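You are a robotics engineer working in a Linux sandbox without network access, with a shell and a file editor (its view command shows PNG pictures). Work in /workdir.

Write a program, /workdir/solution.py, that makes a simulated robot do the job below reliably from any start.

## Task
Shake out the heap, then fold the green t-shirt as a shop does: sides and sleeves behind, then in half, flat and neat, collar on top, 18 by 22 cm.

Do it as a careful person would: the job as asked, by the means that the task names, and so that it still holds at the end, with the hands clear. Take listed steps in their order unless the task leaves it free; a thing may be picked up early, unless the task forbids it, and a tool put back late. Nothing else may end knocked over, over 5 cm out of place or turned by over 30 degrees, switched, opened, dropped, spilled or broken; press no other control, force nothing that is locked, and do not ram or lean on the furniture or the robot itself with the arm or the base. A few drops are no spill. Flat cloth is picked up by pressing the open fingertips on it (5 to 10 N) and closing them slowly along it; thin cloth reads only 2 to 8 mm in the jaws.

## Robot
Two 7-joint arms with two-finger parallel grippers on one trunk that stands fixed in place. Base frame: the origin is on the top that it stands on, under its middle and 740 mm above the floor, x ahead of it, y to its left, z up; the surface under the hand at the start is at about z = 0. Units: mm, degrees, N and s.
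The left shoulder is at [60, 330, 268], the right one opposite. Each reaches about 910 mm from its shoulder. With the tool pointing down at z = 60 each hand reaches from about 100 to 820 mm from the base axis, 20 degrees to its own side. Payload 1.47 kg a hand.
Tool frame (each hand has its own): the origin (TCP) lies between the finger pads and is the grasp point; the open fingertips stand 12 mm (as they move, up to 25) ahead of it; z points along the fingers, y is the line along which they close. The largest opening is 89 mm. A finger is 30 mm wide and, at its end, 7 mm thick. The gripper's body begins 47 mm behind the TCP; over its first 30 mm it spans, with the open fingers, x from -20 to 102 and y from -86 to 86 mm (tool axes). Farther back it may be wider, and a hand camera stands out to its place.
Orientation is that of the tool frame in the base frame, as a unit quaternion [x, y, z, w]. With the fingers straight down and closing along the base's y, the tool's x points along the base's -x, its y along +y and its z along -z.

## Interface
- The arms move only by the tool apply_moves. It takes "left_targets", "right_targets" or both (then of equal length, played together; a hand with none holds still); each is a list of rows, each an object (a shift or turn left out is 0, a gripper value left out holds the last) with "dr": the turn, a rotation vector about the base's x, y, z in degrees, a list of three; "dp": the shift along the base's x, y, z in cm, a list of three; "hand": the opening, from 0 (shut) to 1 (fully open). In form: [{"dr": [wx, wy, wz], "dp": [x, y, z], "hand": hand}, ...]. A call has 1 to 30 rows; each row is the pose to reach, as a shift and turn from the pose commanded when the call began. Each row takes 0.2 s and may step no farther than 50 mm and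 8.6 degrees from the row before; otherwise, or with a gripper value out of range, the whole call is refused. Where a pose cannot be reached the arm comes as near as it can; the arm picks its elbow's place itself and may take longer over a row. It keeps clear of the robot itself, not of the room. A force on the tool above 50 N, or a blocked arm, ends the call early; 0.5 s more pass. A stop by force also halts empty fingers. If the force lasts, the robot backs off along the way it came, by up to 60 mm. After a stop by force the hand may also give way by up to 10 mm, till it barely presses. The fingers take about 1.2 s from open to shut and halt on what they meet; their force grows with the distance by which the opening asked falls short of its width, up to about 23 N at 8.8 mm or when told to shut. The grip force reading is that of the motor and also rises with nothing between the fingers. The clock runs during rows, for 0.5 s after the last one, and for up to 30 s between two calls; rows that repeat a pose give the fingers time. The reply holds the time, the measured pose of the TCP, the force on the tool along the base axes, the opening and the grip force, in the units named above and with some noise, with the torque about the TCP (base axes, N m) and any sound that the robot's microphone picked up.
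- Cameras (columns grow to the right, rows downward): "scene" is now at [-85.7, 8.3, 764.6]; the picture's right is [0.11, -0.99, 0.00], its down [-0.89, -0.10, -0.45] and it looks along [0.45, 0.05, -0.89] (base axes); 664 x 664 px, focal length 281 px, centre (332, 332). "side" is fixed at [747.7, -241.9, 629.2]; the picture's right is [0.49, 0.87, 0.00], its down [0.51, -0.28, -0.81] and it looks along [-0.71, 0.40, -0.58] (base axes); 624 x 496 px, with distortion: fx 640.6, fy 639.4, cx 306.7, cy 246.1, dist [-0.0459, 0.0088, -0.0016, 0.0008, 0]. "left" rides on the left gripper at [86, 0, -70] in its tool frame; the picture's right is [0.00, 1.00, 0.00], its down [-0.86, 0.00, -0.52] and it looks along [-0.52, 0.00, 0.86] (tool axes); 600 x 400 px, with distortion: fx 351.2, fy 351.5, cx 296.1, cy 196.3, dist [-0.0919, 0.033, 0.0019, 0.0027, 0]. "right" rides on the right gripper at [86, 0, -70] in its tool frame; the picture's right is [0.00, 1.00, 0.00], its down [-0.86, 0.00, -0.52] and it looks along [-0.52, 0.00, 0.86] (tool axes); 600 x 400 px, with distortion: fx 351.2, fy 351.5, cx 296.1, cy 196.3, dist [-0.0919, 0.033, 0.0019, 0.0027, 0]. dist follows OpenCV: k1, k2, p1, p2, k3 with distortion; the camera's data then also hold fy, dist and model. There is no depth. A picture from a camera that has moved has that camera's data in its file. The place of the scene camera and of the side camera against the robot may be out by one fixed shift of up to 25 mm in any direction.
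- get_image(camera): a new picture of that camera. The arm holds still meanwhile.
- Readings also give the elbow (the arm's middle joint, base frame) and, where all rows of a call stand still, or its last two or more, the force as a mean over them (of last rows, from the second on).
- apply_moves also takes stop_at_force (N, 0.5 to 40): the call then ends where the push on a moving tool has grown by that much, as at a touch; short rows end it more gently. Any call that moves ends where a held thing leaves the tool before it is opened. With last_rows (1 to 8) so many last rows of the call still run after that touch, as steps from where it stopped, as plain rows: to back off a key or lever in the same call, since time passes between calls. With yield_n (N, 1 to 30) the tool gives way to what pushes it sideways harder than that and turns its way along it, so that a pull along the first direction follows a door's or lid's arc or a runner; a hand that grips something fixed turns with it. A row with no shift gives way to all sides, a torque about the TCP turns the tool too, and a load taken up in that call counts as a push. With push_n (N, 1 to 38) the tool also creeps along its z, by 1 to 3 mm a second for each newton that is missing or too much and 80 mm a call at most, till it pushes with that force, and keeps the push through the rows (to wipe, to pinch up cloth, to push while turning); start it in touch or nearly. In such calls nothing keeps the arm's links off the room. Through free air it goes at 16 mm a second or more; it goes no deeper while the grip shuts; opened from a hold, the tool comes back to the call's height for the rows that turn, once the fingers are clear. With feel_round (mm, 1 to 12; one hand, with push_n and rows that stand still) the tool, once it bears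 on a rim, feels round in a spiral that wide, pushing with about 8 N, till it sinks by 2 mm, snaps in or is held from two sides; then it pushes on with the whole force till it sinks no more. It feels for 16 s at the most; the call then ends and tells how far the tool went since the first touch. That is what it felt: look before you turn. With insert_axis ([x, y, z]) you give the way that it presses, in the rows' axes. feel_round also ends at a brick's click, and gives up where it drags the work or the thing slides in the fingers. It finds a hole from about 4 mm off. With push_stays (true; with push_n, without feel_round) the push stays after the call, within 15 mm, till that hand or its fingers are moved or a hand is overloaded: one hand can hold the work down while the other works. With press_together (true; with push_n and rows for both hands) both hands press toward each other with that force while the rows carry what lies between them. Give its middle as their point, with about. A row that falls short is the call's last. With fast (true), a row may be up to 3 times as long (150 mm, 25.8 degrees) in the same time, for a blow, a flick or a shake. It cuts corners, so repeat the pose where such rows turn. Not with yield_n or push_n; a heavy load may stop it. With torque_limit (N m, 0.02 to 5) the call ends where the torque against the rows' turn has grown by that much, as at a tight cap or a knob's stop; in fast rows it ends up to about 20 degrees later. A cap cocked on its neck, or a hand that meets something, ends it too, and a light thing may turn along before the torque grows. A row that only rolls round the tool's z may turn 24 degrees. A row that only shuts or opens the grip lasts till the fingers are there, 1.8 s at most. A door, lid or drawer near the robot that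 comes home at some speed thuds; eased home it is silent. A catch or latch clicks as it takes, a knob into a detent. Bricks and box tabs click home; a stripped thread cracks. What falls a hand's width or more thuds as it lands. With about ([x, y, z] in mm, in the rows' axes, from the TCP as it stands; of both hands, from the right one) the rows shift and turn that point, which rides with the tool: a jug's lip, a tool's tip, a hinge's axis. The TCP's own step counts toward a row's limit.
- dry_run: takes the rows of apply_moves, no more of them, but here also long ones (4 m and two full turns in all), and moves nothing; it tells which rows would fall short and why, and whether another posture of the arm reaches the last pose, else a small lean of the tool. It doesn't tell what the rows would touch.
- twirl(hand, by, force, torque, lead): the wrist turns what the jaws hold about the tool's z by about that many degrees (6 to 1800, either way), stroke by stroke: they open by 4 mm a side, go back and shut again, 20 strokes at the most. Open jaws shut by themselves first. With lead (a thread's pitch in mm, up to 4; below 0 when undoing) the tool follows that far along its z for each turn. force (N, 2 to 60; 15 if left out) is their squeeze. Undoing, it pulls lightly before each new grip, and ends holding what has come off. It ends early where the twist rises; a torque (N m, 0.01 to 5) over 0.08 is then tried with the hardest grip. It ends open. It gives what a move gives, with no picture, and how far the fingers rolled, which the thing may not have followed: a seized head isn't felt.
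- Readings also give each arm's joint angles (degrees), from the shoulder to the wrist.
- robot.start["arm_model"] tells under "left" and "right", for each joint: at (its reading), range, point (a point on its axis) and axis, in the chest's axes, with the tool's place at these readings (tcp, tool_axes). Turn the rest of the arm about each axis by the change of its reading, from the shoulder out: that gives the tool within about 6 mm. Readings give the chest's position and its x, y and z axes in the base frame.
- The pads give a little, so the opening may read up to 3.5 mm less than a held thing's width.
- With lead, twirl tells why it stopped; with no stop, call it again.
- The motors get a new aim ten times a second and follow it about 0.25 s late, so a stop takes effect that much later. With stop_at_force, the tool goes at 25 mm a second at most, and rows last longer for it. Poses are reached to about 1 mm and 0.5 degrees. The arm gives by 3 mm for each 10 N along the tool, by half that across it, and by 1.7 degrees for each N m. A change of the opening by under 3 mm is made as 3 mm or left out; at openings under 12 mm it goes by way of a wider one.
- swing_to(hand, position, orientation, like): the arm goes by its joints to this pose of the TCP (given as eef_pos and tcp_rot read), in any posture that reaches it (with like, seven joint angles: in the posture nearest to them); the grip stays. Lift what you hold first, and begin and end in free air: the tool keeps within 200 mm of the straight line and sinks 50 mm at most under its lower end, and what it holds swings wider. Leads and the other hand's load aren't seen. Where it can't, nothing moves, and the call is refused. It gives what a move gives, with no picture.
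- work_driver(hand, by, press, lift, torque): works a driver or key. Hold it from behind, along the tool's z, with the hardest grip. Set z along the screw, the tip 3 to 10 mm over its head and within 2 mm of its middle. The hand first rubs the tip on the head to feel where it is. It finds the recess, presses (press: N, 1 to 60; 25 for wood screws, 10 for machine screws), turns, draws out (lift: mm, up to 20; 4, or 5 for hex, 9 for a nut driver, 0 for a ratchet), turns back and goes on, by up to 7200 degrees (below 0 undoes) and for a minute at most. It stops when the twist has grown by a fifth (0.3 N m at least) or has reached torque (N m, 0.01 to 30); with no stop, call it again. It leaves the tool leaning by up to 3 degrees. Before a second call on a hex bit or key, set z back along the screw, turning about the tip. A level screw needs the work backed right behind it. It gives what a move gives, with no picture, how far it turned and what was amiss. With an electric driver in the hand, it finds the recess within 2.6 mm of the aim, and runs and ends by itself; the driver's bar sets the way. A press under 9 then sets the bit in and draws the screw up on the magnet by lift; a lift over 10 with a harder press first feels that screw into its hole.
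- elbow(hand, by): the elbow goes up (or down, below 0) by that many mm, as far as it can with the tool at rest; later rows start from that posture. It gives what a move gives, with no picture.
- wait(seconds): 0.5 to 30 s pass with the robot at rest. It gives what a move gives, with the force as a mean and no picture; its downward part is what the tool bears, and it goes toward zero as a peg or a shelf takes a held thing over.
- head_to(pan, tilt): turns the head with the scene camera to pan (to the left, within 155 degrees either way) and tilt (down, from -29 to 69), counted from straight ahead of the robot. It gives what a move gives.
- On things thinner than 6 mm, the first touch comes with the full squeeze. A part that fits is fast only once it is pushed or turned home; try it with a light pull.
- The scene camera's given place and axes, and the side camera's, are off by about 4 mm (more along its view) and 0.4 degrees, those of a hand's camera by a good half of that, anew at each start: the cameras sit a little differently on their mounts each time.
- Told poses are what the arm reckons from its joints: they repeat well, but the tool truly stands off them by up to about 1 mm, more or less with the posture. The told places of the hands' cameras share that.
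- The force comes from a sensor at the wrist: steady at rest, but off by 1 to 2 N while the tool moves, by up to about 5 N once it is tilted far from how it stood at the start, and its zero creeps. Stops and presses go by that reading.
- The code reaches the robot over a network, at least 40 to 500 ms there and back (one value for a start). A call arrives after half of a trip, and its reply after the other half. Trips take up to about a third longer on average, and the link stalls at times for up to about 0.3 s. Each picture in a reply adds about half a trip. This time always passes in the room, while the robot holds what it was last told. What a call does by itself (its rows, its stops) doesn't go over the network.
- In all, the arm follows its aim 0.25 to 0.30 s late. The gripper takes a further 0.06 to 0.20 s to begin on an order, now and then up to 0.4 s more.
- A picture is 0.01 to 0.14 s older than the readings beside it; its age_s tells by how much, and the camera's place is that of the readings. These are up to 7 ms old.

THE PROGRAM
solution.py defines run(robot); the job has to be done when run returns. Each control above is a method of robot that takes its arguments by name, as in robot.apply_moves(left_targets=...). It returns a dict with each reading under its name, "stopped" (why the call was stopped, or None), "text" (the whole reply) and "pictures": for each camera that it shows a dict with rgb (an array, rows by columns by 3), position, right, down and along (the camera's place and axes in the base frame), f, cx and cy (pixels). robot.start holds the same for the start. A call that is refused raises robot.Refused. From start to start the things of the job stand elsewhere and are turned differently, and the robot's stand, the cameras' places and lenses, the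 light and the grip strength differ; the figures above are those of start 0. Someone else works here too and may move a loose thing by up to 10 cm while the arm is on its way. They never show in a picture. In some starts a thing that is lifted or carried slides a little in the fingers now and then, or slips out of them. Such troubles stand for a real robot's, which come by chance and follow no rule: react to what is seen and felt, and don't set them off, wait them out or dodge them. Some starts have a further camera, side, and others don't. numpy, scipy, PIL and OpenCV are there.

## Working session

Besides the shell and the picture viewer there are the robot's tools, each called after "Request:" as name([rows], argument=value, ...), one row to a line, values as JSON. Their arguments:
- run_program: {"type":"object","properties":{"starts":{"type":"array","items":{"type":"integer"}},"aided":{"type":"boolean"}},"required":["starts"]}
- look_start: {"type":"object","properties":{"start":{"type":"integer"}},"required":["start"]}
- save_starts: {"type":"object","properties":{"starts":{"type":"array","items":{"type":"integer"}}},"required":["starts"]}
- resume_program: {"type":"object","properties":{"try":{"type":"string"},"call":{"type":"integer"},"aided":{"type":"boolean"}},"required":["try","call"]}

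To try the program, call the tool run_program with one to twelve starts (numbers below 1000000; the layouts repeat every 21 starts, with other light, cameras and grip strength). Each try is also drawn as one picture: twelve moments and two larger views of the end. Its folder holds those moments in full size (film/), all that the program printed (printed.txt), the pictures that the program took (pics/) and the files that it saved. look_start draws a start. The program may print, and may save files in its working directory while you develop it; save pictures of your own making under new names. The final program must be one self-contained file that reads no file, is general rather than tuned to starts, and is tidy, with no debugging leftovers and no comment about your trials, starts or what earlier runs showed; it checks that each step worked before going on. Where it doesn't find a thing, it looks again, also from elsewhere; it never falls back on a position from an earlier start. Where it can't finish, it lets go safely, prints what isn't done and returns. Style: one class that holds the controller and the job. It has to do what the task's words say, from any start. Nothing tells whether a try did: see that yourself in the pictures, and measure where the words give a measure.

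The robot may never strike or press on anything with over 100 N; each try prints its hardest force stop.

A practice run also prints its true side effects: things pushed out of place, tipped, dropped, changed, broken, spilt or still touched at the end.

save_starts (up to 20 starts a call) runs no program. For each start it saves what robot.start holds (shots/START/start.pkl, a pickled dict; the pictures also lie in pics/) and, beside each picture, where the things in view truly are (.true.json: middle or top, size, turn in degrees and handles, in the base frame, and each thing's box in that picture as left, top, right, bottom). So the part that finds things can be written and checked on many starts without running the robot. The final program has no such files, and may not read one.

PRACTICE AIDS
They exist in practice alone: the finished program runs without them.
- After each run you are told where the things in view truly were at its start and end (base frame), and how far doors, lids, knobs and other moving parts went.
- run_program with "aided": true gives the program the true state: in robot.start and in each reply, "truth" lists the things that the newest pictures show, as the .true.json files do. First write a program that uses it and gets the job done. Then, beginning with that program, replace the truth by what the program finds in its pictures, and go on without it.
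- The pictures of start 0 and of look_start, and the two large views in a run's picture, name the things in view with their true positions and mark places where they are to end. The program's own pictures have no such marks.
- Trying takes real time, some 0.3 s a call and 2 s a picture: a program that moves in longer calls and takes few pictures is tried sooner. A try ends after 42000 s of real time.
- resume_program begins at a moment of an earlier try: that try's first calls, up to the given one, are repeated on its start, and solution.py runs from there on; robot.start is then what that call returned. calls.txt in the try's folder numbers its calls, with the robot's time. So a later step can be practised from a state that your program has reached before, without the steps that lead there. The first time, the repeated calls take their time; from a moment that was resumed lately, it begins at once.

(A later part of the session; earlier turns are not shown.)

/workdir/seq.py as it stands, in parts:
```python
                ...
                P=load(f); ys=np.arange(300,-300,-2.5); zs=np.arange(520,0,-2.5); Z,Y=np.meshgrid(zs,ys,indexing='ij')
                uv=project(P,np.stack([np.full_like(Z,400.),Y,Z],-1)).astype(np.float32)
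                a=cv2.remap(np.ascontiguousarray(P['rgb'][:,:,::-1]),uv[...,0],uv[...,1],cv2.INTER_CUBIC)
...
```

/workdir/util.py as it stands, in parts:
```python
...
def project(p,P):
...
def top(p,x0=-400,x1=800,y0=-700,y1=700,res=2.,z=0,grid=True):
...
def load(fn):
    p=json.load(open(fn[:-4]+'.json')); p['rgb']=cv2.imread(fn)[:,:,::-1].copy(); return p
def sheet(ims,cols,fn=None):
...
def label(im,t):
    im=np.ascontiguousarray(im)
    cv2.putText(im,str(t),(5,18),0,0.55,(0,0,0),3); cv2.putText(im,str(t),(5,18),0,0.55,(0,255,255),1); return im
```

View /workdir/v/a.png

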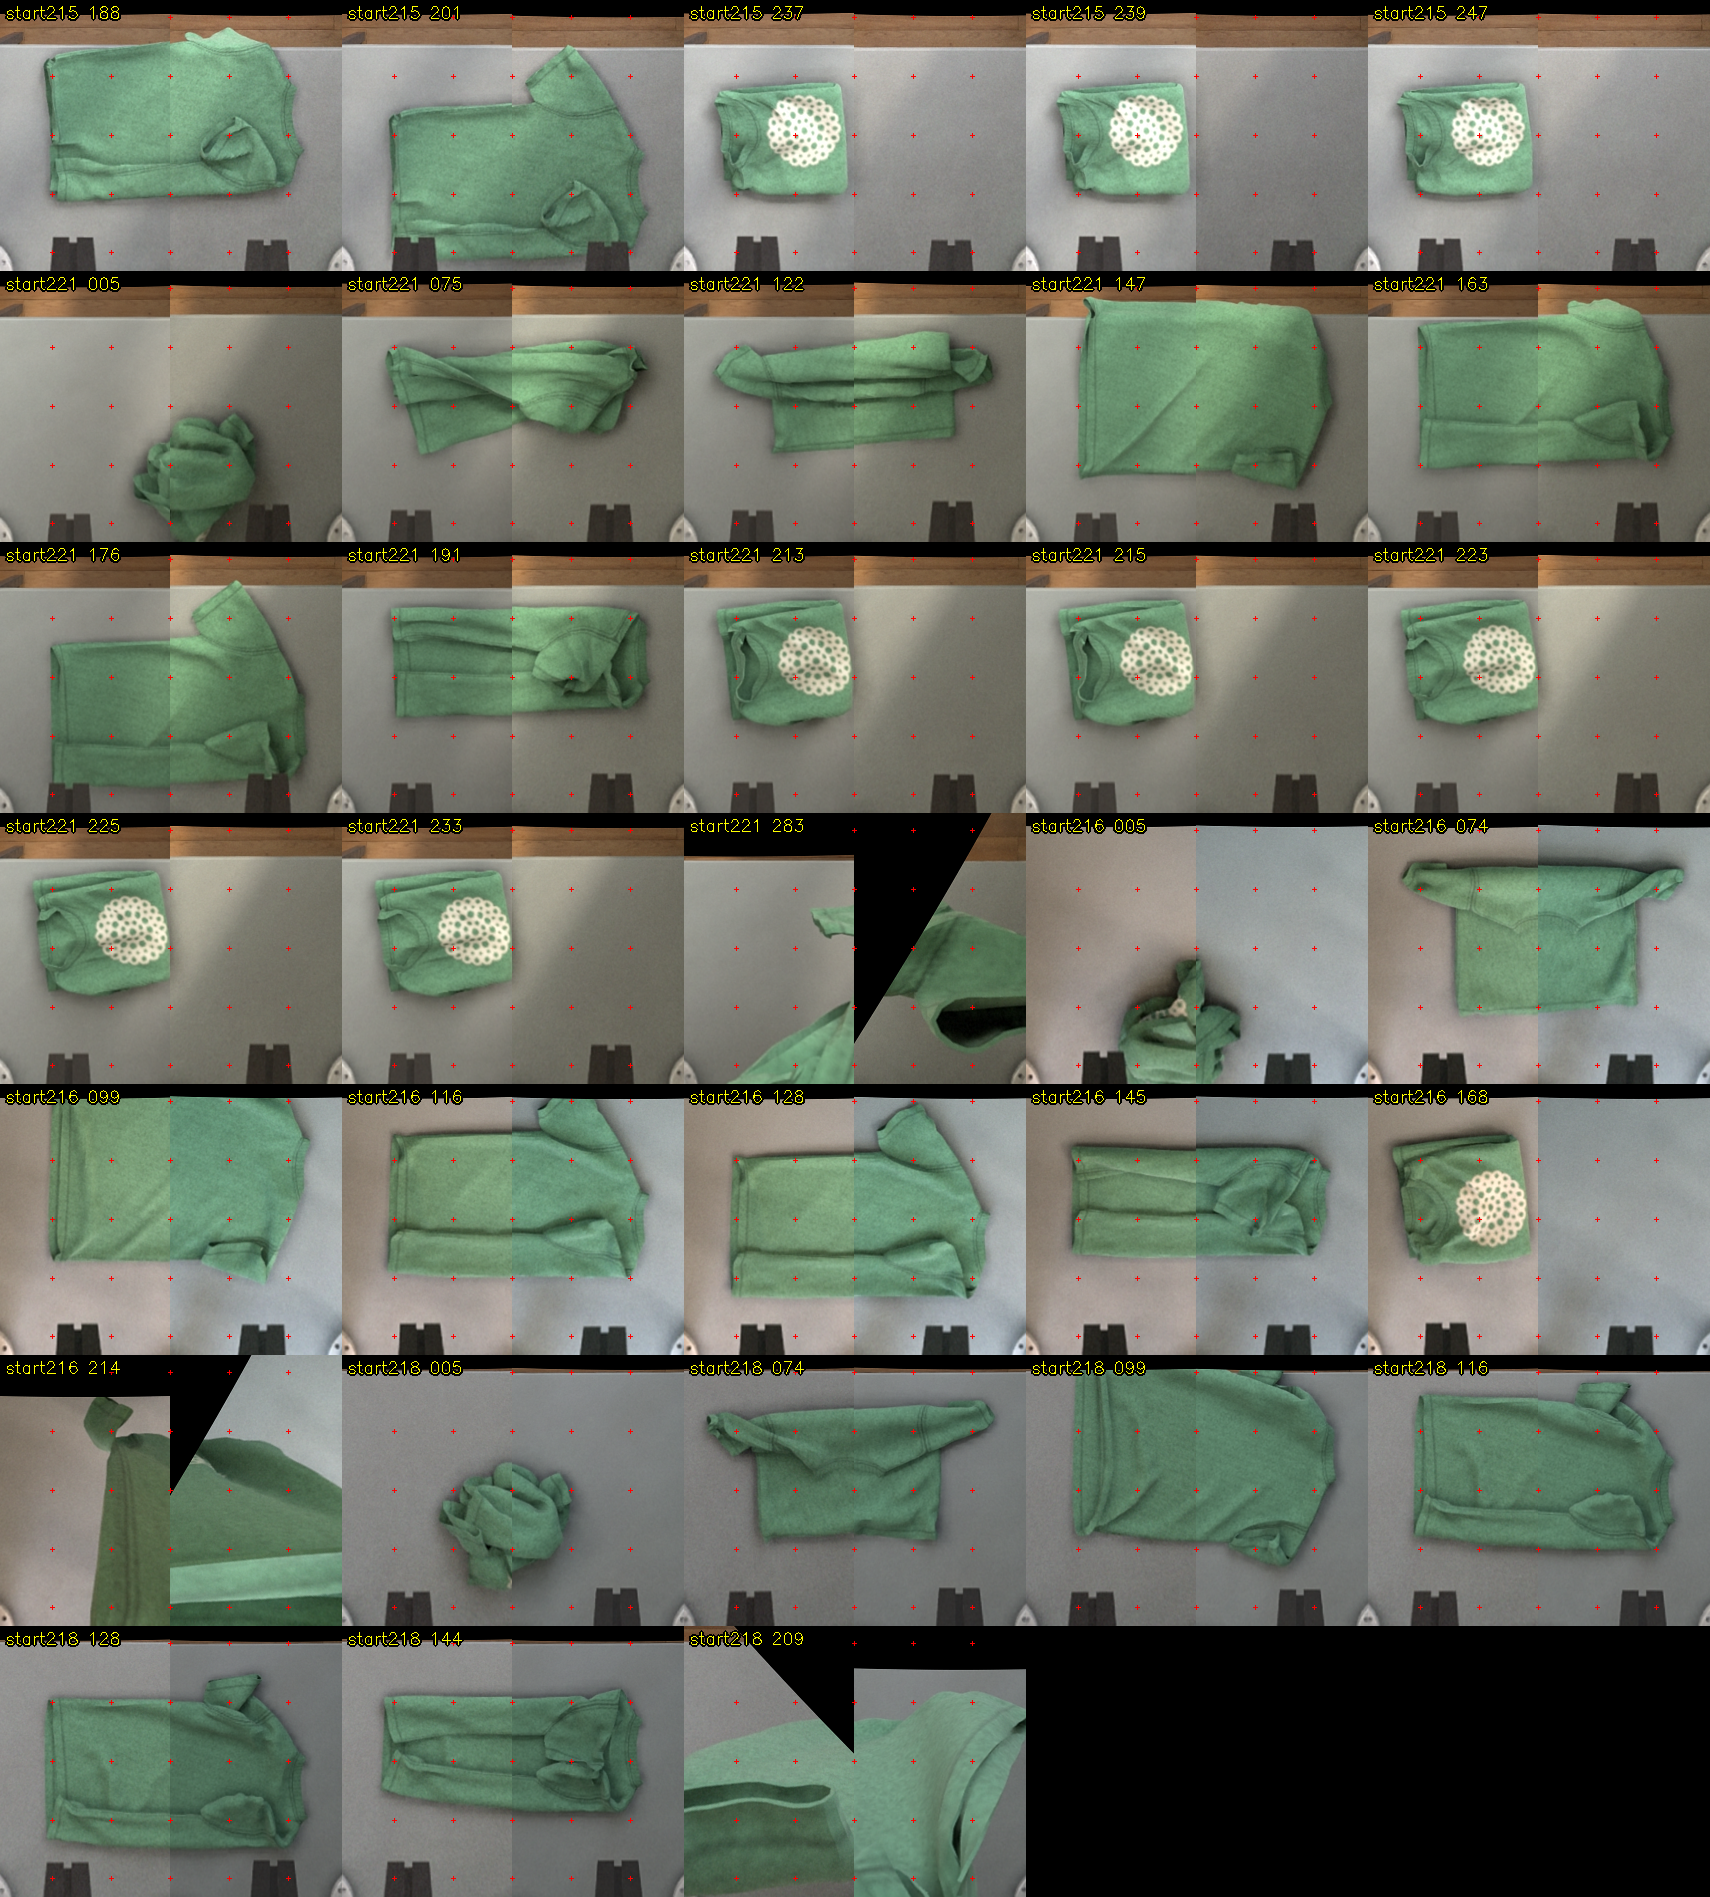

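```bash
cd /workdir && for r in 215 221 216; do echo == $r; awk '/fold_in_half/ && !s {s=1} s' runs/014_start$r/log.txt | head -32 | cut -c1-260; done
```

```text
== 215
fold_in_half   apply real 10 t 358.9   l [430, 170, 430, 0, 0, 0] F[-0.1, 0.0, -0.3] w0.0 el[57, 312, 565] r [322, -170, 153, 152, 5, 0] F[-0.3, 0.0, -0.1] w35.3 el[-33, -315, 551]
fold_in_half   apply real 4 t 360.0   l [430, 170, 430, 0, 0, 0] F[-0.1, 0.0, -0.4] w0.0 el[57, 312, 565] r [283, -170, 100, 183, 8, 0] F[-0.2, 0.1, -0.2] w35.3 el[-24, -327, 553]
   pinch {'left': [379.0, -189.0, 1.0, 3.0, 8.0, -5.0, 35.0], 'right': [248.0, -181.0, 1.0, 183.0, 4.0, -5.0, 35.0]}
pinch          apply real 9 t 363.1   l [379, -189, 40, 3, 8, -5] F[-0.4, 0.3, -0.1] w35.3 el[239, 156, 430] r [248, -180, 40, 183, 7, -4] F[-0.3, 0.1, 0.0] w35.3 el[-23, -336, 554]
   truth left [[251, 208, 10], [296, 201, 12], [251, -117, 17], [322, -104, 17]] [339.0, -201.0, 2.0] 0.49 37.0 [[205, 203], [239, -196], [393, -212], [369, 226]]
   edge_error left -7.0
   truth right [[251, 208, 10], [296, 201, 12], [251, -117, 17], [322, -104, 17]] [339.0, -201.0, 2.0] 0.49 37.0 [[205, 203], [239, -196], [393, -212], [369, 226]]
   edge_error right -9.0
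pinch          apply real 65 t 364.9   l [380, -196, 5, 3, 8, -5] F[-0.2, -0.2, 1.2] w35.3 el[247, 146, 409] r [249, -189, 4, 183, 4, -5] F[-0.4, 0.1, 0.7] w35.3 el[15, -327, 562]
pinch          apply real 131 t 366.6   l [380, -196, 5, 3, 8, -5] F[-0.2, 1.2, 5.0] w3.6 el[247, 146, 409] r [251, -188, 4, 183, 4, -5] F[-0.1, 1.3, 7.0] w2.5 el[16, -327, 562]
fold_in_half   apply real 142 t 370.6   l [365, 74, 159, 3, 15, 5] F[0.0, 0.0, -0.1] w3.6 el[91, 303, 563] r [236, 63, 159, 183, 5, 2] F[0.0, -0.1, -0.3] w2.5 el[76, -286, 562]
   truth side [[254, 197, 10], [299, 190, 13], [334, 111, 40], [312, 55, 76]] [329.0, 71.0, 170.0] 0.26 173.0 [[208, 192], [220, -16], [390, -2], [370, 215]]
fold_in_half   apply real 68 t 373.6   l [358, 210, 22, 3, 13, 25] F[-0.5, -0.4, 0.6] w3.6 el[125, 326, 558] r [229, 191, 22, 183, -8, 12] F[0.6, -0.1, 0.3] w2.0 el[183, -139, 461]
   truth side [[253, 213, 12], [300, 206, 10], [328, 136, 17], [309, 124, 26]] [321.0, 208.0, 35.0] 0.25 44.0 [[209, 210], [218, 21], [384, 28], [375, 225]]
release        apply real 45 t 376.2   l [355, 255, 63, 3, 13, 25] F[0.0, -0.2, -0.1] w27.7 el[88, 327, 564] r [226, 235, 62, 183, -8, 12] F[-0.1, -0.2, 0.2] w28.0 el[173, -118, 444]
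fold_in_half   apply real 5 t 377.8   l [440, 219, 131, 0, 0, 10] F[-0.1, 0.4, -0.1] w45.9 el[59, 313, 565] r [260, 0, 130, 150, 0, 0] F[-0.5, 0.0, -0.4] w45.6 el[27, -312, 563]
withdraw       apply real 7 t 380.9   l [430, 170, 430, 0, 0, 0] F[0.3, -0.3, -0.3] w0.0 el[53, 306, 565] r [430, -170, 431, 0, 0, 0] F[-0.2, -0.3, 0.1] w0.0 el[54, -304, 565]
   truth left [[253, 212, 10], [300, 207, 12], [328, 135, 17], [309, 123, 27]] [317.0, 224.0, 15.0] 0.25 41.0 [[209, 208], [218, 20], [384, 28], [378, 229]]
   truth right [[253, 212, 10], [300, 207, 12], [328, 135, 17], [309, 123, 27]] [317.0, 224.0, 15.0] 0.25 41.0 [[209, 208], [218, 20], [384, 28], [378, 229]]
   truth side [[253, 212, 10], [300, 207, 12], [328, 135, 17], [309, 123, 27]] [317.0, 224.0, 15.0] 0.25 41.0 [[209, 208], [218, 20], [384, 28], [378, 229]]
pat            apply real 7 t 383.7   l [450, 300, 470, 0, 0, 0] F[0.3, 0.4, -0.1] w0.0 el[71, 318, 565] r [354, 46, 70, 0, 0, 0] F[-0.5, 0.1, 0.1] w30.0 el[185, -282, 534]
pat            apply real 236 t 390.3   l [450, 300, 470, 0, 0, 0] F[0.0, 0.2, 0.0] w0.0 el[71, 318, 565] r [328, 119, 13, 0, 0, 0] F[-0.7, -0.5, 5.8] w30.0 el[237, -232, 486]
pat            apply real 234 t 395.1   l [450, 300, 470, 0, 0, 0] F[0.1, 0.1, 0.0] w0.0 el[71, 318, 565] r [231, 204, 70, 0, 0, 0] F[-0.4, 0.0, -0.2] w30.0 el[211, -191, 484]
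withdraw       apply real 14 t 398.2   l [430, 170, 430, 0, 0, 0] F[0.0, 0.3, -0.2] w0.0 el[56, 307, 565] r [430, -169, 430, 0, 0, 0] F[-0.4, -0.1, 0.0] w0.0 el[52, -299, 564]
   truth left [[253, 212, 10], [300, 208, 12], [327, 131, 15], [307, 120, 28]] [314.0, 223.0, 13.0] 0.26 38.0 [[206, 208], [219, 16], [384, 28], [376, 228]]
   truth right [[253, 212, 10], [300, 208, 12], [327, 131, 15], [307, 120, 28]] [314.0, 223.0, 13.0] 0.26 38.0 [[206, 208], [219, 16], [384, 28], [376, 228]]
   truth side [[253, 212, 10], [300, 208, 12], [327, 131, 15], [307, 120, 28]] [314.0, 223.0, 13.0] 0.26 38.0 [[206, 208], [219, 16], [384, 28], [376, 228]]
== 221
fold_in_half   apply real 11 t 312.9   l [430, 170, 430, 0, 0, 0] F[-0.5, 0.1, -0.2] w0.0 el[58, 315, 565] r [338, -170, 153, 151, 5, 0] F[0.1, -1.0, -0.1] w35.3 el[-12, -318, 557]
fold_in_half   apply real 4 t 314.0   l [430, 170, 430, 0, 0, 0] F[-0.4, 0.2, -0.1] w0.0 el[58, 315, 565] r [306, -170, 99, 181, 8, 0] F[0.5, -1.0, -0.4] w35.3 el[4, -327, 560]
   pinch {'left': [401.0, -203.0, 1.0, 1.0, 8.0, -5.0, 35.0], 'right': [271.0, -205.0, 1.0, 181.0, 4.0, -5.0, 35.0]}
pinch          apply real 11 t 317.2   l [402, -203, 41, 1, 8, -5] F[0.0, -0.1, 0.5] w35.3 el[244, 140, 405] r [271, -205, 40, 181, 5, -5] F[0.4, -0.7, -0.2] w35.3 el[-15, -339, 556]
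   truth left [[316, 194, 14], [368, 200, 16], [300, -107, 20], [308, -168, 6]] [342.0, -228.0, 2.0] 0.5 42.0 [[237, 197], [264, -216], [406, -216], [419, 207]]
   edge_error left 1.0
   truth right [[316, 194, 14], [368, 200, 16], [300, -107, 20], [308, -168, 6]] [342.0, -228.0, 2.0] 0.5 42.0 [[237, 197], [264, -216], [406, -216], [419, 207]]
   edge_error right -9.0
pinch          apply real 38 t 319.8   l [402, -201, 5, 1, 8, -5] F[0.3, 0.3, 0.7] w35.3 el[248, 136, 394] r [273, -213, 4, 181, 4, -5] F[0.7, -0.8, 3.8] w35.3 el[29, -329, 564]
pinch          apply real 235 t 325.7   l [402, -202, 4, 1, 8, -5] F[0.1, 0.7, 4.4] w4.5 el[248, 135, 391] r [273, -213, 4, 181, 4, -5] F[1.7, -0.7, 4.8] w4.9 el[30, -329, 564]
fold_in_half   apply real 313 t 329.7   l [397, 49, 159, 1, 15, 5] F[-0.4, 0.3, -0.1] w4.5 el[132, 297, 555] r [266, 50, 159, 181, 5, 2] F[0.6, -0.8, -0.3] w2.1 el[83, -286, 562]
   truth side [[318, 185, 14], [375, 190, 18], [355, 96, 36], [315, 94, 21]] [335.0, 39.0, 160.0] 0.29 174.0 [[240, 189], [251, -43], [420, -20], [423, 197]]
fold_in_half   apply real 140 t 332.4   l [394, 175, 22, 1, 13, 25] F[-1.0, 0.3, -1.0] w4.5 el[157, 325, 549] r [264, 183, 22, 181, -8, 12] F[0.3, -1.2, 0.1] w2.1 el[185, -143, 463]
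   truth side [[318, 199, 15], [377, 201, 20], [340, 112, 5], [307, 120, 14]] [332.0, 167.0, 28.0] 0.27 54.0 [[239, 206], [242, 9], [416, 8], [423, 208]]
release        apply real 47 t 335.1   l [393, 220, 62, 1, 13, 25] F[-0.9, 0.6, -1.4] w28.3 el[121, 329, 559] r [263, 227, 61, 181, -8, 12] F[0.6, -1.1, -0.3] w28.0 el[178, -122, 445]
fold_in_half   apply real 18 t 336.4   l [440, 219, 130, 0, 0, 10] F[-0.3, -0.3, -0.5] w45.5 el[58, 313, 565] r [260, 0, 130, 150, 0, -1] F[0.8, -1.4, -0.3] w45.5 el[30, -314, 564]
withdraw       apply real 10 t 340.3   l [430, 170, 430, 0, 0, 0] F[0.0, 0.0, 0.1] w0.0 el[55, 306, 565] r [430, -171, 430, 0, 0, 0] F[0.5, -1.0, -0.6] w0.0 el[56, -307, 565]
   truth left [[313, 209, 11], [373, 226, 13], [344, 125, 5], [309, 129, 14]] [330.0, 187.0, 30.0] 0.27 53.0 [[232, 207], [258, 9], [432, 30], [416, 233]]
   truth right [[313, 209, 11], [373, 226, 13], [344, 125, 5], [309, 129, 14]] [330.0, 187.0, 30.0] 0.27 53.0 [[232, 207], [258, 9], [432, 30], [416, 233]]
   truth side [[313, 209, 11], [373, 226, 13], [344, 125, 5], [309, 129, 14]] [330.0, 187.0, 30.0] 0.27 53.0 [[232, 207], [258, 9], [432, 30], [416, 233]]
pat            apply real 6 t 343.4   l [450, 300, 470, 0, 0, 0] F[0.1, -0.1, 0.1] w0.0 el[70, 318, 565] r [402, 43, 70, 0, 0, 0] F[0.8, -1.0, -0.5] w29.7 el[196, -269, 526]
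pat            apply real 126 t 350.1   l [449, 300, 470, 0, 0, 0] F[0.0, 0.1, -0.3] w0.0 el[70, 318, 565] r [370, 112, 11, 0, 0, 0] F[0.5, -1.2, 1.3] w29.7 el[234, -223, 485]
pat            apply real 111 t 355.0   l [449, 300, 470, 0, 0, 0] F[0.0, 0.1, 0.0] w0.0 el[70, 318, 565] r [266, 188, 70, 0, 0, 0] F[0.3, -0.9, -0.6] w29.7 el[199, -197, 495]
withdraw       apply real 7 t 357.3   l [430, 170, 430, 0, 0, 0] F[-0.2, -0.2, -0.3] w0.0 el[55, 307, 565] r [430, -170, 430, 0, 0, 0] F[0.4, -1.2, -0.3] w0.0 el[54, -309, 565]
   truth left [[312, 209, 11], [374, 226, 12], [344, 126, 5], [309, 129, 13]] [321.0, 225.0, 8.0] 0.29 45.0 [[231, 207], [259, 2], [432, 28], [416, 232]]
   truth right [[312, 209, 11], [374, 226, 12], [344, 126, 5], [309, 129, 13]] [321.0, 225.0, 8.0] 0.29 45.0 [[231, 207], [259, 2], [432, 28], [416, 232]]
   truth side [[312, 209, 11], [374, 226, 12], [344, 126, 5], [309, 129, 13]] [321.0, 225.0, 8.0] 0.29 45.0 [[231, 207], [259, 2], [432, 28], [416, 232]]
pat            apply real 6 t 360.3   l [450, 300, 470, 0, 0, 0] F[0.1, -0.2, 0.1] w0.0 el[71, 319, 565] r [398, 38, 69, 0, 0, 0] F[0.9, -1.1, -0.3] w30.4 el[192, -271, 528]
pat            apply real 257 t 367.0   l [450, 300, 470, 0, 0, 0] F[0.2, -0.3, 0.1] w0.0 el[71, 319, 565] r [368, 110, 11, 0, 0, 0] F[0.3, -1.3, 1.0] w30.4 el[235, -226, 485]
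pat            apply real 212 t 371.8   l [450, 300, 470, 0, 0, 0] F[0.1, -0.1, 0.1] w0.0 el[71, 319, 565] r [266, 193, 70, 0, 0, 0] F[0.7, -1.2, -0.3] w30.4 el[199, -193, 493]
withdraw       apply real 11 t 374.2   l [430, 170, 429, 0, 0, 0] F[-0.1, -0.1, 0.0] w0.0 el[54, 304, 565] r [430, -171, 430, 0, 0, 0] F[0.8, -1.1, -0.2] w0.0 el[55, -310, 565]
   truth left [[312, 210, 10], [373, 227, 10], [344, 126, 5], [309, 129, 12]] [320.0, 224.0, 5.0] 0.29 45.0 [[231, 207], [259, 1], [432, 27], [416, 232]]
== 216
fold_in_half   apply real 13 t 219.1   l [430, 170, 430, 0, 0, 0] F[-0.1, 0.1, -0.3] w0.0 el[55, 308, 565] r [335, -170, 153, 150, 6, 0] F[0.2, 0.2, 0.0] w34.8 el[-2, -343, 559]
fold_in_half   apply real 6 t 220.1   l [430, 170, 430, 0, 0, 0] F[0.1, 0.1, -0.2] w0.0 el[55, 308, 565] r [303, -169, 100, 180, 8, 0] F[0.4, -0.1, 0.0] w34.8 el[12, -348, 561]
   pinch {'left': [398.0, -196.0, 1.0, 0.0, 8.0, -5.0, 35.0], 'right': [268.0, -196.0, 1.0, 180.0, 4.0, -5.0, 35.0]}
prepare        swing real 4 t 221.3   l [430, 170, 430, 0, 0, 0] F[0.1, 0.3, -0.2] w0.0 el[55, 308, 565] r [303, -169, 100, 180, 8, 0] F[0.4, -0.1, -0.1] w34.8 el[4, -335, 560]
pinch          apply real 10 t 224.3   l [400, -195, 40, 0, 8, -5] F[-0.3, -0.4, 0.0] w34.8 el[253, 153, 410] r [268, -196, 40, 180, 5, -5] F[0.3, 0.0, -0.2] w34.8 el[-12, -348, 556]
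   truth left [[317, 199, 7], [379, 206, 12], [287, -109, 36], [304, -163, 7]] [331.0, -219.0, 2.0] 0.52 36.0 [[403, -202], [423, 212], [247, 213], [248, -202]]
   edge_error left 2.0
   truth right [[317, 199, 7], [379, 206, 12], [287, -109, 36], [304, -163, 7]] [331.0, -219.0, 2.0] 0.52 36.0 [[403, -202], [423, 212], [247, 213], [248, -202]]
   edge_error right -5.0
pinch          apply real 54 t 227.0   l [398, -195, 5, 0, 8, -5] F[-0.3, 0.0, 0.2] w34.8 el[257, 149, 398] r [268, -201, 4, 180, 4, -5] F[0.7, -0.2, 1.8] w34.8 el[33, -333, 564]
pinch          apply real 584 t 232.9   l [399, -195, 4, 0, 8, -5] F[0.0, -0.3, 3.9] w4.4 el[257, 148, 397] r [269, -200, 4, 180, 4, -6] F[1.0, 0.2, 7.3] w3.2 el[33, -334, 564]
fold_in_half   apply real 109 t 236.1   l [397, 56, 159, 0, 15, 5] F[-0.1, -0.1, 0.3] w4.0 el[131, 304, 556] r [268, 59, 160, 180, 5, 2] F[0.1, 0.0, -0.3] w2.8 el[91, -282, 560]
   truth side [[317, 191, 7], [381, 196, 12], [367, 104, 40], [319, 33, 40]] [327.0, 49.0, 165.0] 0.3 173.0 [[423, -19], [423, 204], [246, 205], [236, -20]]
fold_in_half   apply real 80 t 239.4   l [398, 181, 22, 0, 13, 25] F[-0.4, -0.2, 0.5] w4.0 el[161, 337, 548] r [268, 187, 22, 180, -8, 12] F[0.8, -0.2, 0.9] w2.8 el[179, -139, 463]
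   truth side [[323, 207, 7], [385, 206, 14], [364, 132, 12], [317, 93, 30]] [326.0, 180.0, 33.0] 0.27 37.0 [[428, 215], [250, 221], [227, 26], [416, 11]]
release        apply real 66 t 242.3   l [398, 227, 62, 0, 13, 25] F[-0.1, -0.1, 0.4] w28.0 el[124, 333, 559] r [267, 233, 62, 180, -8, 12] F[0.5, -0.3, -0.1] w27.6 el[173, -117, 443]
fold_in_half   apply real 7 t 243.8   l [440, 220, 130, 0, 0, 10] F[-0.2, -0.3, 0.1] w46.4 el[57, 302, 564] r [259, 0, 130, 150, 0, 0] F[0.3, -0.1, -0.2] w45.6 el[35, -317, 564]
withdraw       apply real 15 t 247.7   l [429, 170, 430, 0, 0, 0] F[-0.1, 0.1, 0.0] w0.0 el[50, 294, 563] r [429, -169, 430, 0, 0, 0] F[0.6, 0.1, 0.0] w0.0 el[56, -312, 565]
   truth left [[313, 220, 6], [381, 238, 10], [368, 152, 12], [328, 104, 29]] [321.0, 228.0, 18.0] 0.28 39.0 [[440, 43], [423, 247], [239, 221], [252, 20]]
   truth right [[313, 220, 6], [381, 238, 10], [368, 152, 12], [328, 104, 29]] [321.0, 228.0, 18.0] 0.28 39.0 [[440, 43], [423, 247], [239, 221], [252, 20]]
step_aside     apply real 6 t 249.3   l [429, 170, 430, 0, 0, 0] F[-0.3, 0.2, 0.1] w0.0 el[50, 294, 563] r [449, -310, 329, 0, 0, 0] F[0.6, -0.3, 0.0] w0.0 el[25, -319, 563]
   pinch {'left': [411.0, 231.0, 0.0, -27.0, 0.0, -0.0, 38.0]}
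pinch          apply real 9 t 251.2   l [410, 231, 85, -27, 0, 0] F[-0.1, 0.2, 0.0] w38.0 el[57, 298, 564] r [450, -309, 330, 0, 0, 0] F[0.5, 0.1, -0.2] w0.0 el[25, -319, 563]
pinch          apply real 42 t 253.6   l [412, 229, 4, -27, 0, 0] F[0.9, 0.0, 7.3] w38.0 el[140, 327, 555] r [450, -309, 330, 0, 0, 0] F[0.3, 0.1, -0.1] w0.0 el[25, -319, 563]
pinch          apply real 69 t 256.2   l [413, 230, 6, -27, 0, 0] F[-2.8, 0.8, 14.7] w3.2 el[138, 327, 555] r [450, -309, 330, 0, 0, 0] F[0.4, -0.1, -0.2] w0.0 el[25, -319, 563]
trail_from_one apply real 136 t 258.9   l [330, -70, 590, 0, -5, 35] F[-0.2, 0.0, -0.2] w2.8 el[33, 295, 562] r [450, -309, 330, 0, 0, 0] F[0.6, 0.2, -0.1] w0.0 el[25, -318, 563]
shake          apply real 175 t 262.1   l [330, -70, 590, 0, -5, 35] F[-0.3, -0.2, -0.2] w2.8 el[32, 293, 562] r [450, -310, 330, 0, 0, 0] F[0.3, 0.0, -0.1] w0.0 el[25, -319, 563]
trail_from_one apply real 310 t 266.8   l [320, 230, 80, 0, 2, 0] F[-0.6, -0.2, 0.1] w2.8 el[-39, 282, 544] r [450, -309, 330, 0, 0, 0] F[0.4, 0.0, 0.0] w0.0 el[25, -319, 563]
withdraw       apply real 144 t 268.9   l [319, 230, 80, 0, 2, 0] F[-0.4, -0.5, 0.0] w2.8 el[-39, 282, 544] r [430, -171, 430, 0, 0, 0] F[0.5, 0.0, -0.1] w0.0 el[57, -312, 565]
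   truth right [[331, 20, 44], [292, 224, 79], [286, -56, 1], [285, -129, 1]] [363.0, -165.0, 25.0] 0.38 91.0 [[434, -169], [345, 230], [292, 224], [272, -159]]
   pinch {'right': [392.0, -164.0, 0.0, -12.0, 0.0, -0.0, 38.0]}
pinch          apply real 176 t 271.8   l [319, 230, 80, 0, 2, 0] F[-0.2, -0.3, 0.1] w2.8 el[-39, 282, 544] r [392, -165, 50, -12, 0, 0] F[0.7, -0.2, -0.2] w38.0 el[93, -306, 563]
```

```bash
cd /workdir && ls runs/014_start216/pics | grep png | awk -F_ '$1>=143 && $1<=170' | tr '\n' ' '; ls runs/014_start221/pics | grep png | awk -F_ '$1>=190 && $1<=216' | tr '\n' ' '; ls runs/014_start215/pics | grep png | awk -F_ '$1>=214 && $1<=240' | tr '\n' ' '
```

```text
145_left.png 146_right.png 151_left.png 152_right.png 157_left.png 158_right.png 159_side.png 161_left.png 162_right.png 163_side.png 168_left.png 169_right.png 191_left.png 192_right.png 197_left.png 198_right.png 203_left.png 204_right.png 205_side.png 207_left.png 208_right.png 209_side.png 213_left.png 214_right.png 215_left.png 216_right.png 215_left.png 216_right.png 222_left.png 223_right.png 227_left.png 228_right.png 229_side.png 231_left.png 232_right.png 233_side.png 237_left.png 238_right.png 239_left.png 240_right.png 
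```

```bash
cd /workdir && python - <<'EOF'
from util import *
ims=[]
def crop(f,c,w=300):
    p=load(f); u,v=project(p,np.array([c],float))[0]; im=p['rgb'][:,:,::-1]
    im=cv2.copyMakeBorder(im,w,w,w,w,0); u,v=int(u)+w,int(v)+w
    return label(cv2.resize(im[v-w*2//5:v+w*2//5,u-w//2:u+w//2],(500,400),interpolation=cv2.INTER_CUBIC),f[9:17]+os.path.basename(f))
for r,a,b,c in (('215',229,233,237),('221',205,209,213),('216',159,163,168)):
    d=f'runs/014_start{r}/pics/'
    ims+=[crop(d+f'{a}_side.png',(330,70,70),340),crop(d+f'{b}_side.png',(330,110,30),300),label(top(load(d+f'{c}_left.png'),190,470,-50,300,.7,15,True),r)]
sheet(ims,3,'v/a.png')
EOF
```

```text
(no output)
```

View /workdir/v/a.png

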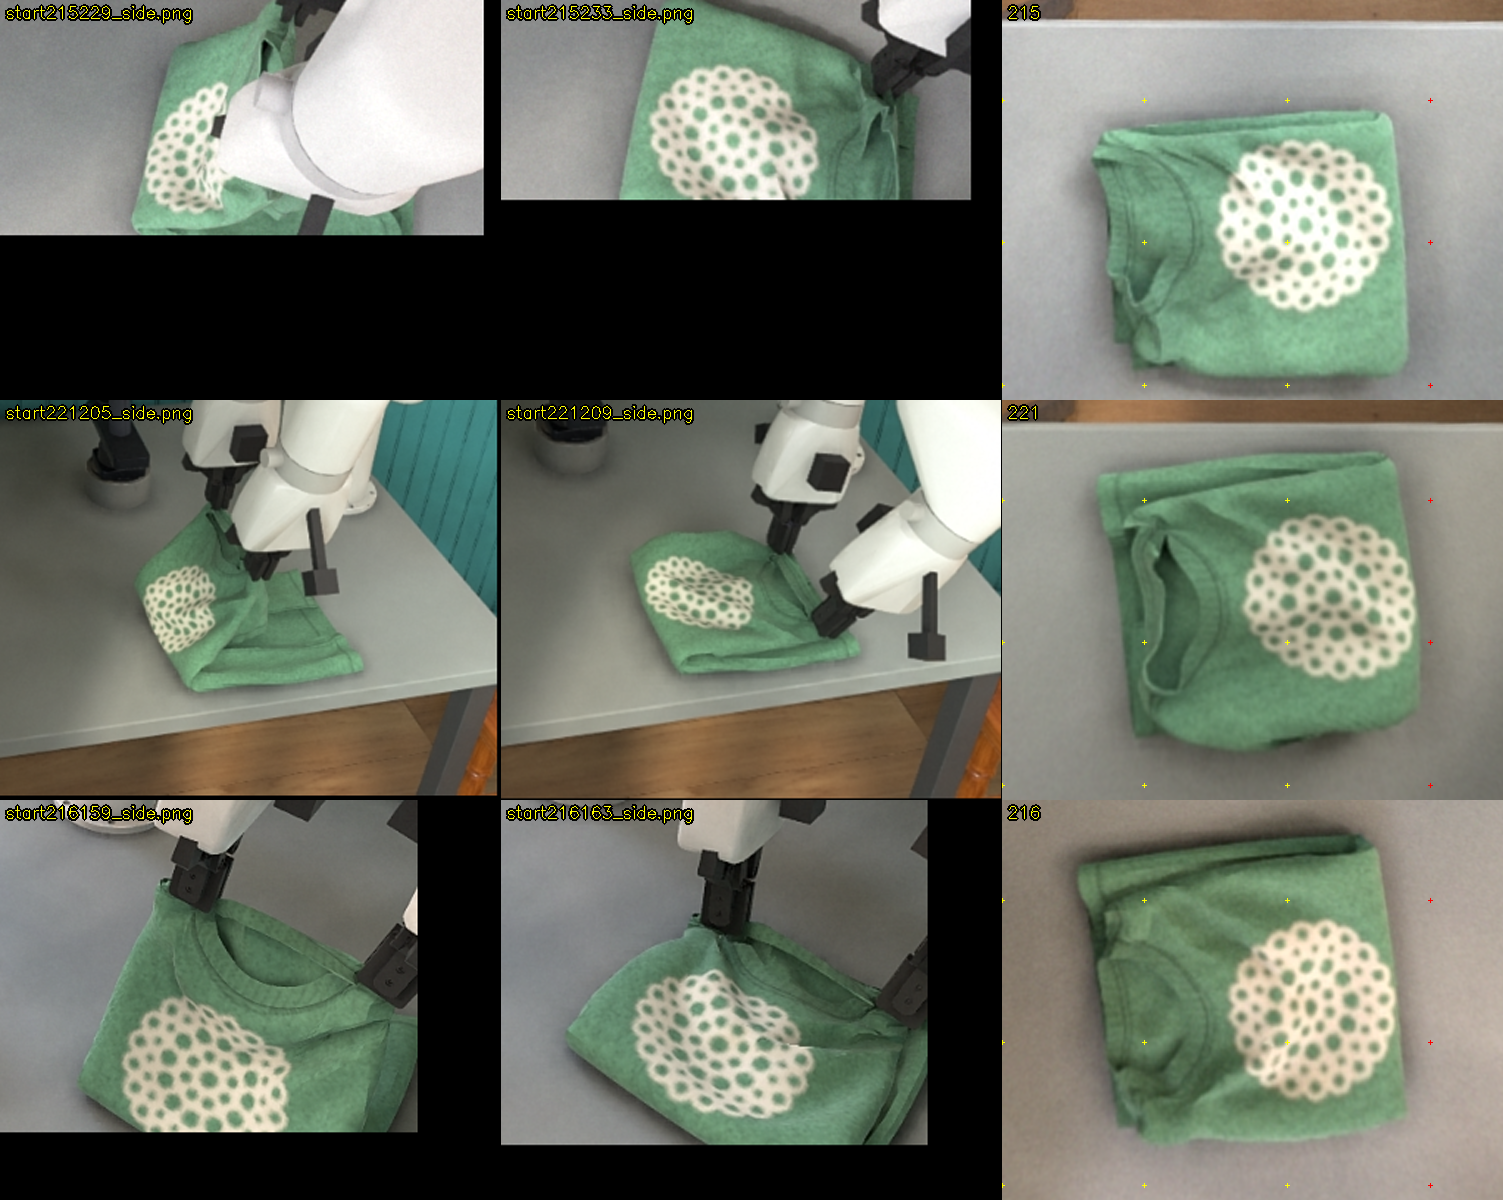

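```bash
cd /workdir && for r in 211 227 215 221 216 218; do echo == $r; grep -E "held|hanging|hem |PUT" runs/014_start$r/log.txt | cut -c1-130 | sed 's/np.float64//g; s/array//g' | paste -sd' ' | sed 's/   hanging/\n/g' | tr -s ' '; done; sed -i 's/np.full_like(Z,400.)/np.full_like(Z,385.)/' seq.py; python seq.py 7 014_start211 014_start227
```

```text
== 211

 ((180.0), (522.0)) held {'left': {2}, 'right': {3}} low 0 span 397 hem None 
 ((216.0), (63.0)) held {'left': {2}, 'right': {0}} low 3 span 286 hem None 
 ((414.0), (1926.0)) held {'left': {3}, 'right': set()} low 1 span 206 hem None 
 ((390.0), (1341.0)) held {'left': {3}, 'right': set()} low 1 span 334 hem None 
 ((252.0), (108.0)) held {'left': {1}, 'right': set()} low 3 span 352 hem None PUT DOWN {'gather': True} the arms have too little room for a move hem None 
 ((240.0), (7794.0)) held {'left': set(), 'right': {3}} low 2 span 331 hem None 
 ((270.0), (243.0)) held {'left': set(), 'right': {2}} low 3 span 288 hem None 
 ((363.0), (2214.0)) held {'left': set(), 'right': {2}} low 0 span 284 hem None 
 ((252.0), (108.0)) held {'left': set(), 'right': {1}} low 0 span 398
== 227

 ((249.0), (4815.0)) held {'left': {1}, 'right': {3}} low 2 span 417 hem None 
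 ((285.0), (108.0)) held {'left': {1}, 'right': set()} low 0 span 349 hem None 
 ((414.0), (8271.0)) held {'left': {3}, 'right': set()} low 1 span 268 hem None 
 ((300.0), (18.0)) held {'left': {3}, 'right': {1}} low 2 span 443 hem None 
 ((345.0), (9873.0)) held {'left': {2}, 'right': {1}} low 3 span 369 hem None 
 ((285.0), (27.0)) held {'left': {2}, 'right': {3}} low 1 span 441 hem None 
 ((411.0), (7893.0)) held {'left': {0}, 'right': {3}} low 2 span 295 hem None 
 ((216.0), (18.0)) held {'left': {0}, 'right': {2}} low 3 span 464 hem None 
 ((324.0), (153.0)) held {'left': {1}, 'right': {2}} low 3 span 344 hem None 
 ((204.0), (288.0)) held {'left': {1}, 'right': {3}} low 2 span 458 hem None PUT DOWN {'gather': True} the hem has not come free
== 215

 ((306.0), (10854.0)) held {'left': {1}, 'right': {3}} low 2 span 440 hem None 
 ((336.0), (144.0)) held {'left': {1}, 'right': set()} low 3 span 388 hem None 
 ((291.0), (117.0)) held {'left': {0}, 'right': set()} low 1 span 464 hem None 
 ((447.0), (324.0)) held {'left': {0}, 'right': {1}} low 2 span 280 hem None 
 ((348.0), (144.0)) held {'left': {3}, 'right': {1}} low 2 span 447 hem None 
 ((333.0), (162.0)) held {'left': {3}, 'right': {1}} low 2 span 443 hem None 
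 ((474.0), (11484.0)) held {'left': {2}, 'right': {1}} low 3 span 323 hem None 
 ((357.0), (486.0)) held {'left': {2}, 'right': {3}} low 1 span 445 hem (([244.02734521, 124.02734521]), ([ 238., -156.]), ([ 0.99976844, -0.02151915])) PUT DOWN {} None hem (([244.87658762, 124.87658762]), ([ 240., -150.]), ([ 0.99984267, -0.01773822])) hem (([244.87658762, 124.87658762]), ([ 240., -150.]), ([ 0.99984267, -0.01773822])) take_hem apply real 178 t 271.3 l [381, 141, 489, -90, 0, 0] F[-0.1, -3.2, -0.9] w2.5 el[53, 310, 565] r [380, -141, 491, take_hem apply real 38 t 272.1 l [381, 141, 530, -90, 0, 0] F[0.0, -3.4, -0.6] w2.5 el[88, 306, 563] r [380, -142, 530, 90 
 ((477.0), (13509.0)) held {'left': {1}, 'right': {0}} low 2 span 282
== 221

 ((195.0), (1359.0)) held {'left': {1, 2}, 'right': {3}} low 0 span 430 hem None 
 ((309.0), (36.0)) held {'left': {1, 2}, 'right': set()} low 0 span 299 hem None 
 ((306.0), (81.0)) held {'left': {0}, 'right': set()} low 2 span 400 hem (([224. , 157.43564159]), ([ 262.28784258, -168.28784258]), ([0.99316212, 0.1167433 ])) PUT DOWN {} None hem None 
 ((270.0), (81.0)) held {'left': {0}, 'right': {2}} low 3 span 461 hem None 
 ((294.0), (135.0)) held {'left': {3}, 'right': {2}} low 0 span 433 hem (([227.21973337, 143.21973337]), ([ 249.81980515, -165.81980515]), ([0.99733668, 0.07293526])) PUT DOWN {} None hem (([228.73445199, 136.73445199]), ([ 252.28427125, -166.28427125]), ([0.99699362, 0.07748373])) hem (([228.73445199, 136.73445199]), ([ 252.28427125, -166.28427125]), ([0.99699362, 0.07748373])) take_hem apply real 91 t 227.9 l [380, 141, 490, -90, 0, 0] F[0.1, -0.8, -0.4] w2.8 el[56, 312, 565] r [380, -141, 490, 90 take_hem apply real 17 t 228.8 l [380, 141, 530, -90, 0, 0] F[-0.2, -0.3, -0.5] w2.8 el[92, 306, 563] r [380, -141, 529, 9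 
 ((456.0), (117.0)) held {'left': {0}, 'right': {1}} low 3 span 282 
 ((348.0), (72.0)) held {'left': {1}, 'right': {3}} low 0 span 240 hem None 
 ((354.0), (4455.0)) held {'left': {0}, 'right': {3}} low 2 span 329 hem None
== 216

 ((255.0), (729.0)) held {'left': set(), 'right': {0}} low 3 span 288 hem None 
 ((465.0), (108.0)) held {'left': {3}, 'right': {0}} low 2 span 325 hem None 
 ((291.0), (27.0)) held {'left': {3}, 'right': {2}} low 0 span 444 hem (([193.27860787, 135.27860787]), ([ 200. , -169.60303038]), ([0.99975708, 0.02204055])) PUT DOWN {} None hem (([190.45375208, 134.45375208]), ([ 204.1629509, -164.1629509]), ([0.99894784, 0.04586071])) hem (([190.45375208, 134.45375208]), ([ 204.1629509, -164.1629509]), ([0.99894784, 0.04586071])) take_hem apply real 84 t 138.9 l [381, 142, 491, -90, 0, 0] F[-0.5, -0.9, 0.0] w2.8 el[57, 319, 565] r [381, -141, 490, 90 take_hem apply real 18 t 139.8 l [380, 141, 531, -90, 0, 0] F[-0.1, -0.9, -0.3] w2.8 el[89, 309, 564] r [380, -141, 530, 9 
 ((393.0), (819.0)) held {'left': {0}, 'right': {1}} low 2 span 282 
 ((222.0), (36.0)) held {'left': {1}, 'right': set()} low 0 span 433 hem None 
 ((234.0), (468.0)) held {'left': {0}, 'right': set()} low 1 span 351 hem None
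== 218

 ((315.0), (11286.0)) held {'left': {1}, 'right': {3}} low 2 span 431 hem None 
 ((498.0), (567.0)) held {'left': {1}, 'right': {2}} low 3 span 288 hem None 
 ((324.0), (333.0)) held {'left': {3}, 'right': {2}} low 1 span 456 hem (([210.4918113, 154.4918113]), ([ 216. , -135.91673888]), ([0.99982017, 0.01896362])) PUT DOWN {} None hem (([ 220.7903679, -138.7903679]), ([212., 150.]), ([0.99953707, 0.03042449])) hem (([ 220.7903679, -138.7903679]), ([212., 150.]), ([0.99953707, 0.03042449])) take_hem apply real 57 t 138.6 l [380, 141, 491, -90, 0, 0] F[0.0, -0.2, 0.0] w2.4 el[59, 318, 565] r [380, -142, 491, 90, take_hem apply real 23 t 140.2 l [380, 141, 530, -90, 0, 0] F[0.3, -0.2, 0.0] w2.4 el[92, 308, 563] r [380, -141, 530, 90, 
 ((450.0), (279.0)) held {'left': {0}, 'right': {1}} low 2 span 282 
 ((339.0), (99.0)) held {'left': {1}, 'right': set()} low 3 span 406 hem None 
 ((414.0), (9108.0)) held {'left': {3}, 'right': set()} low 1 span 294 hem None 
 ((330.0), (99.0)) held {'left': {3}, 'right': {1}} low 2 span 438 hem None 
 ((450.0), (11691.0)) held {'left': {2}, 'right': {1}} low 3 span 345
```

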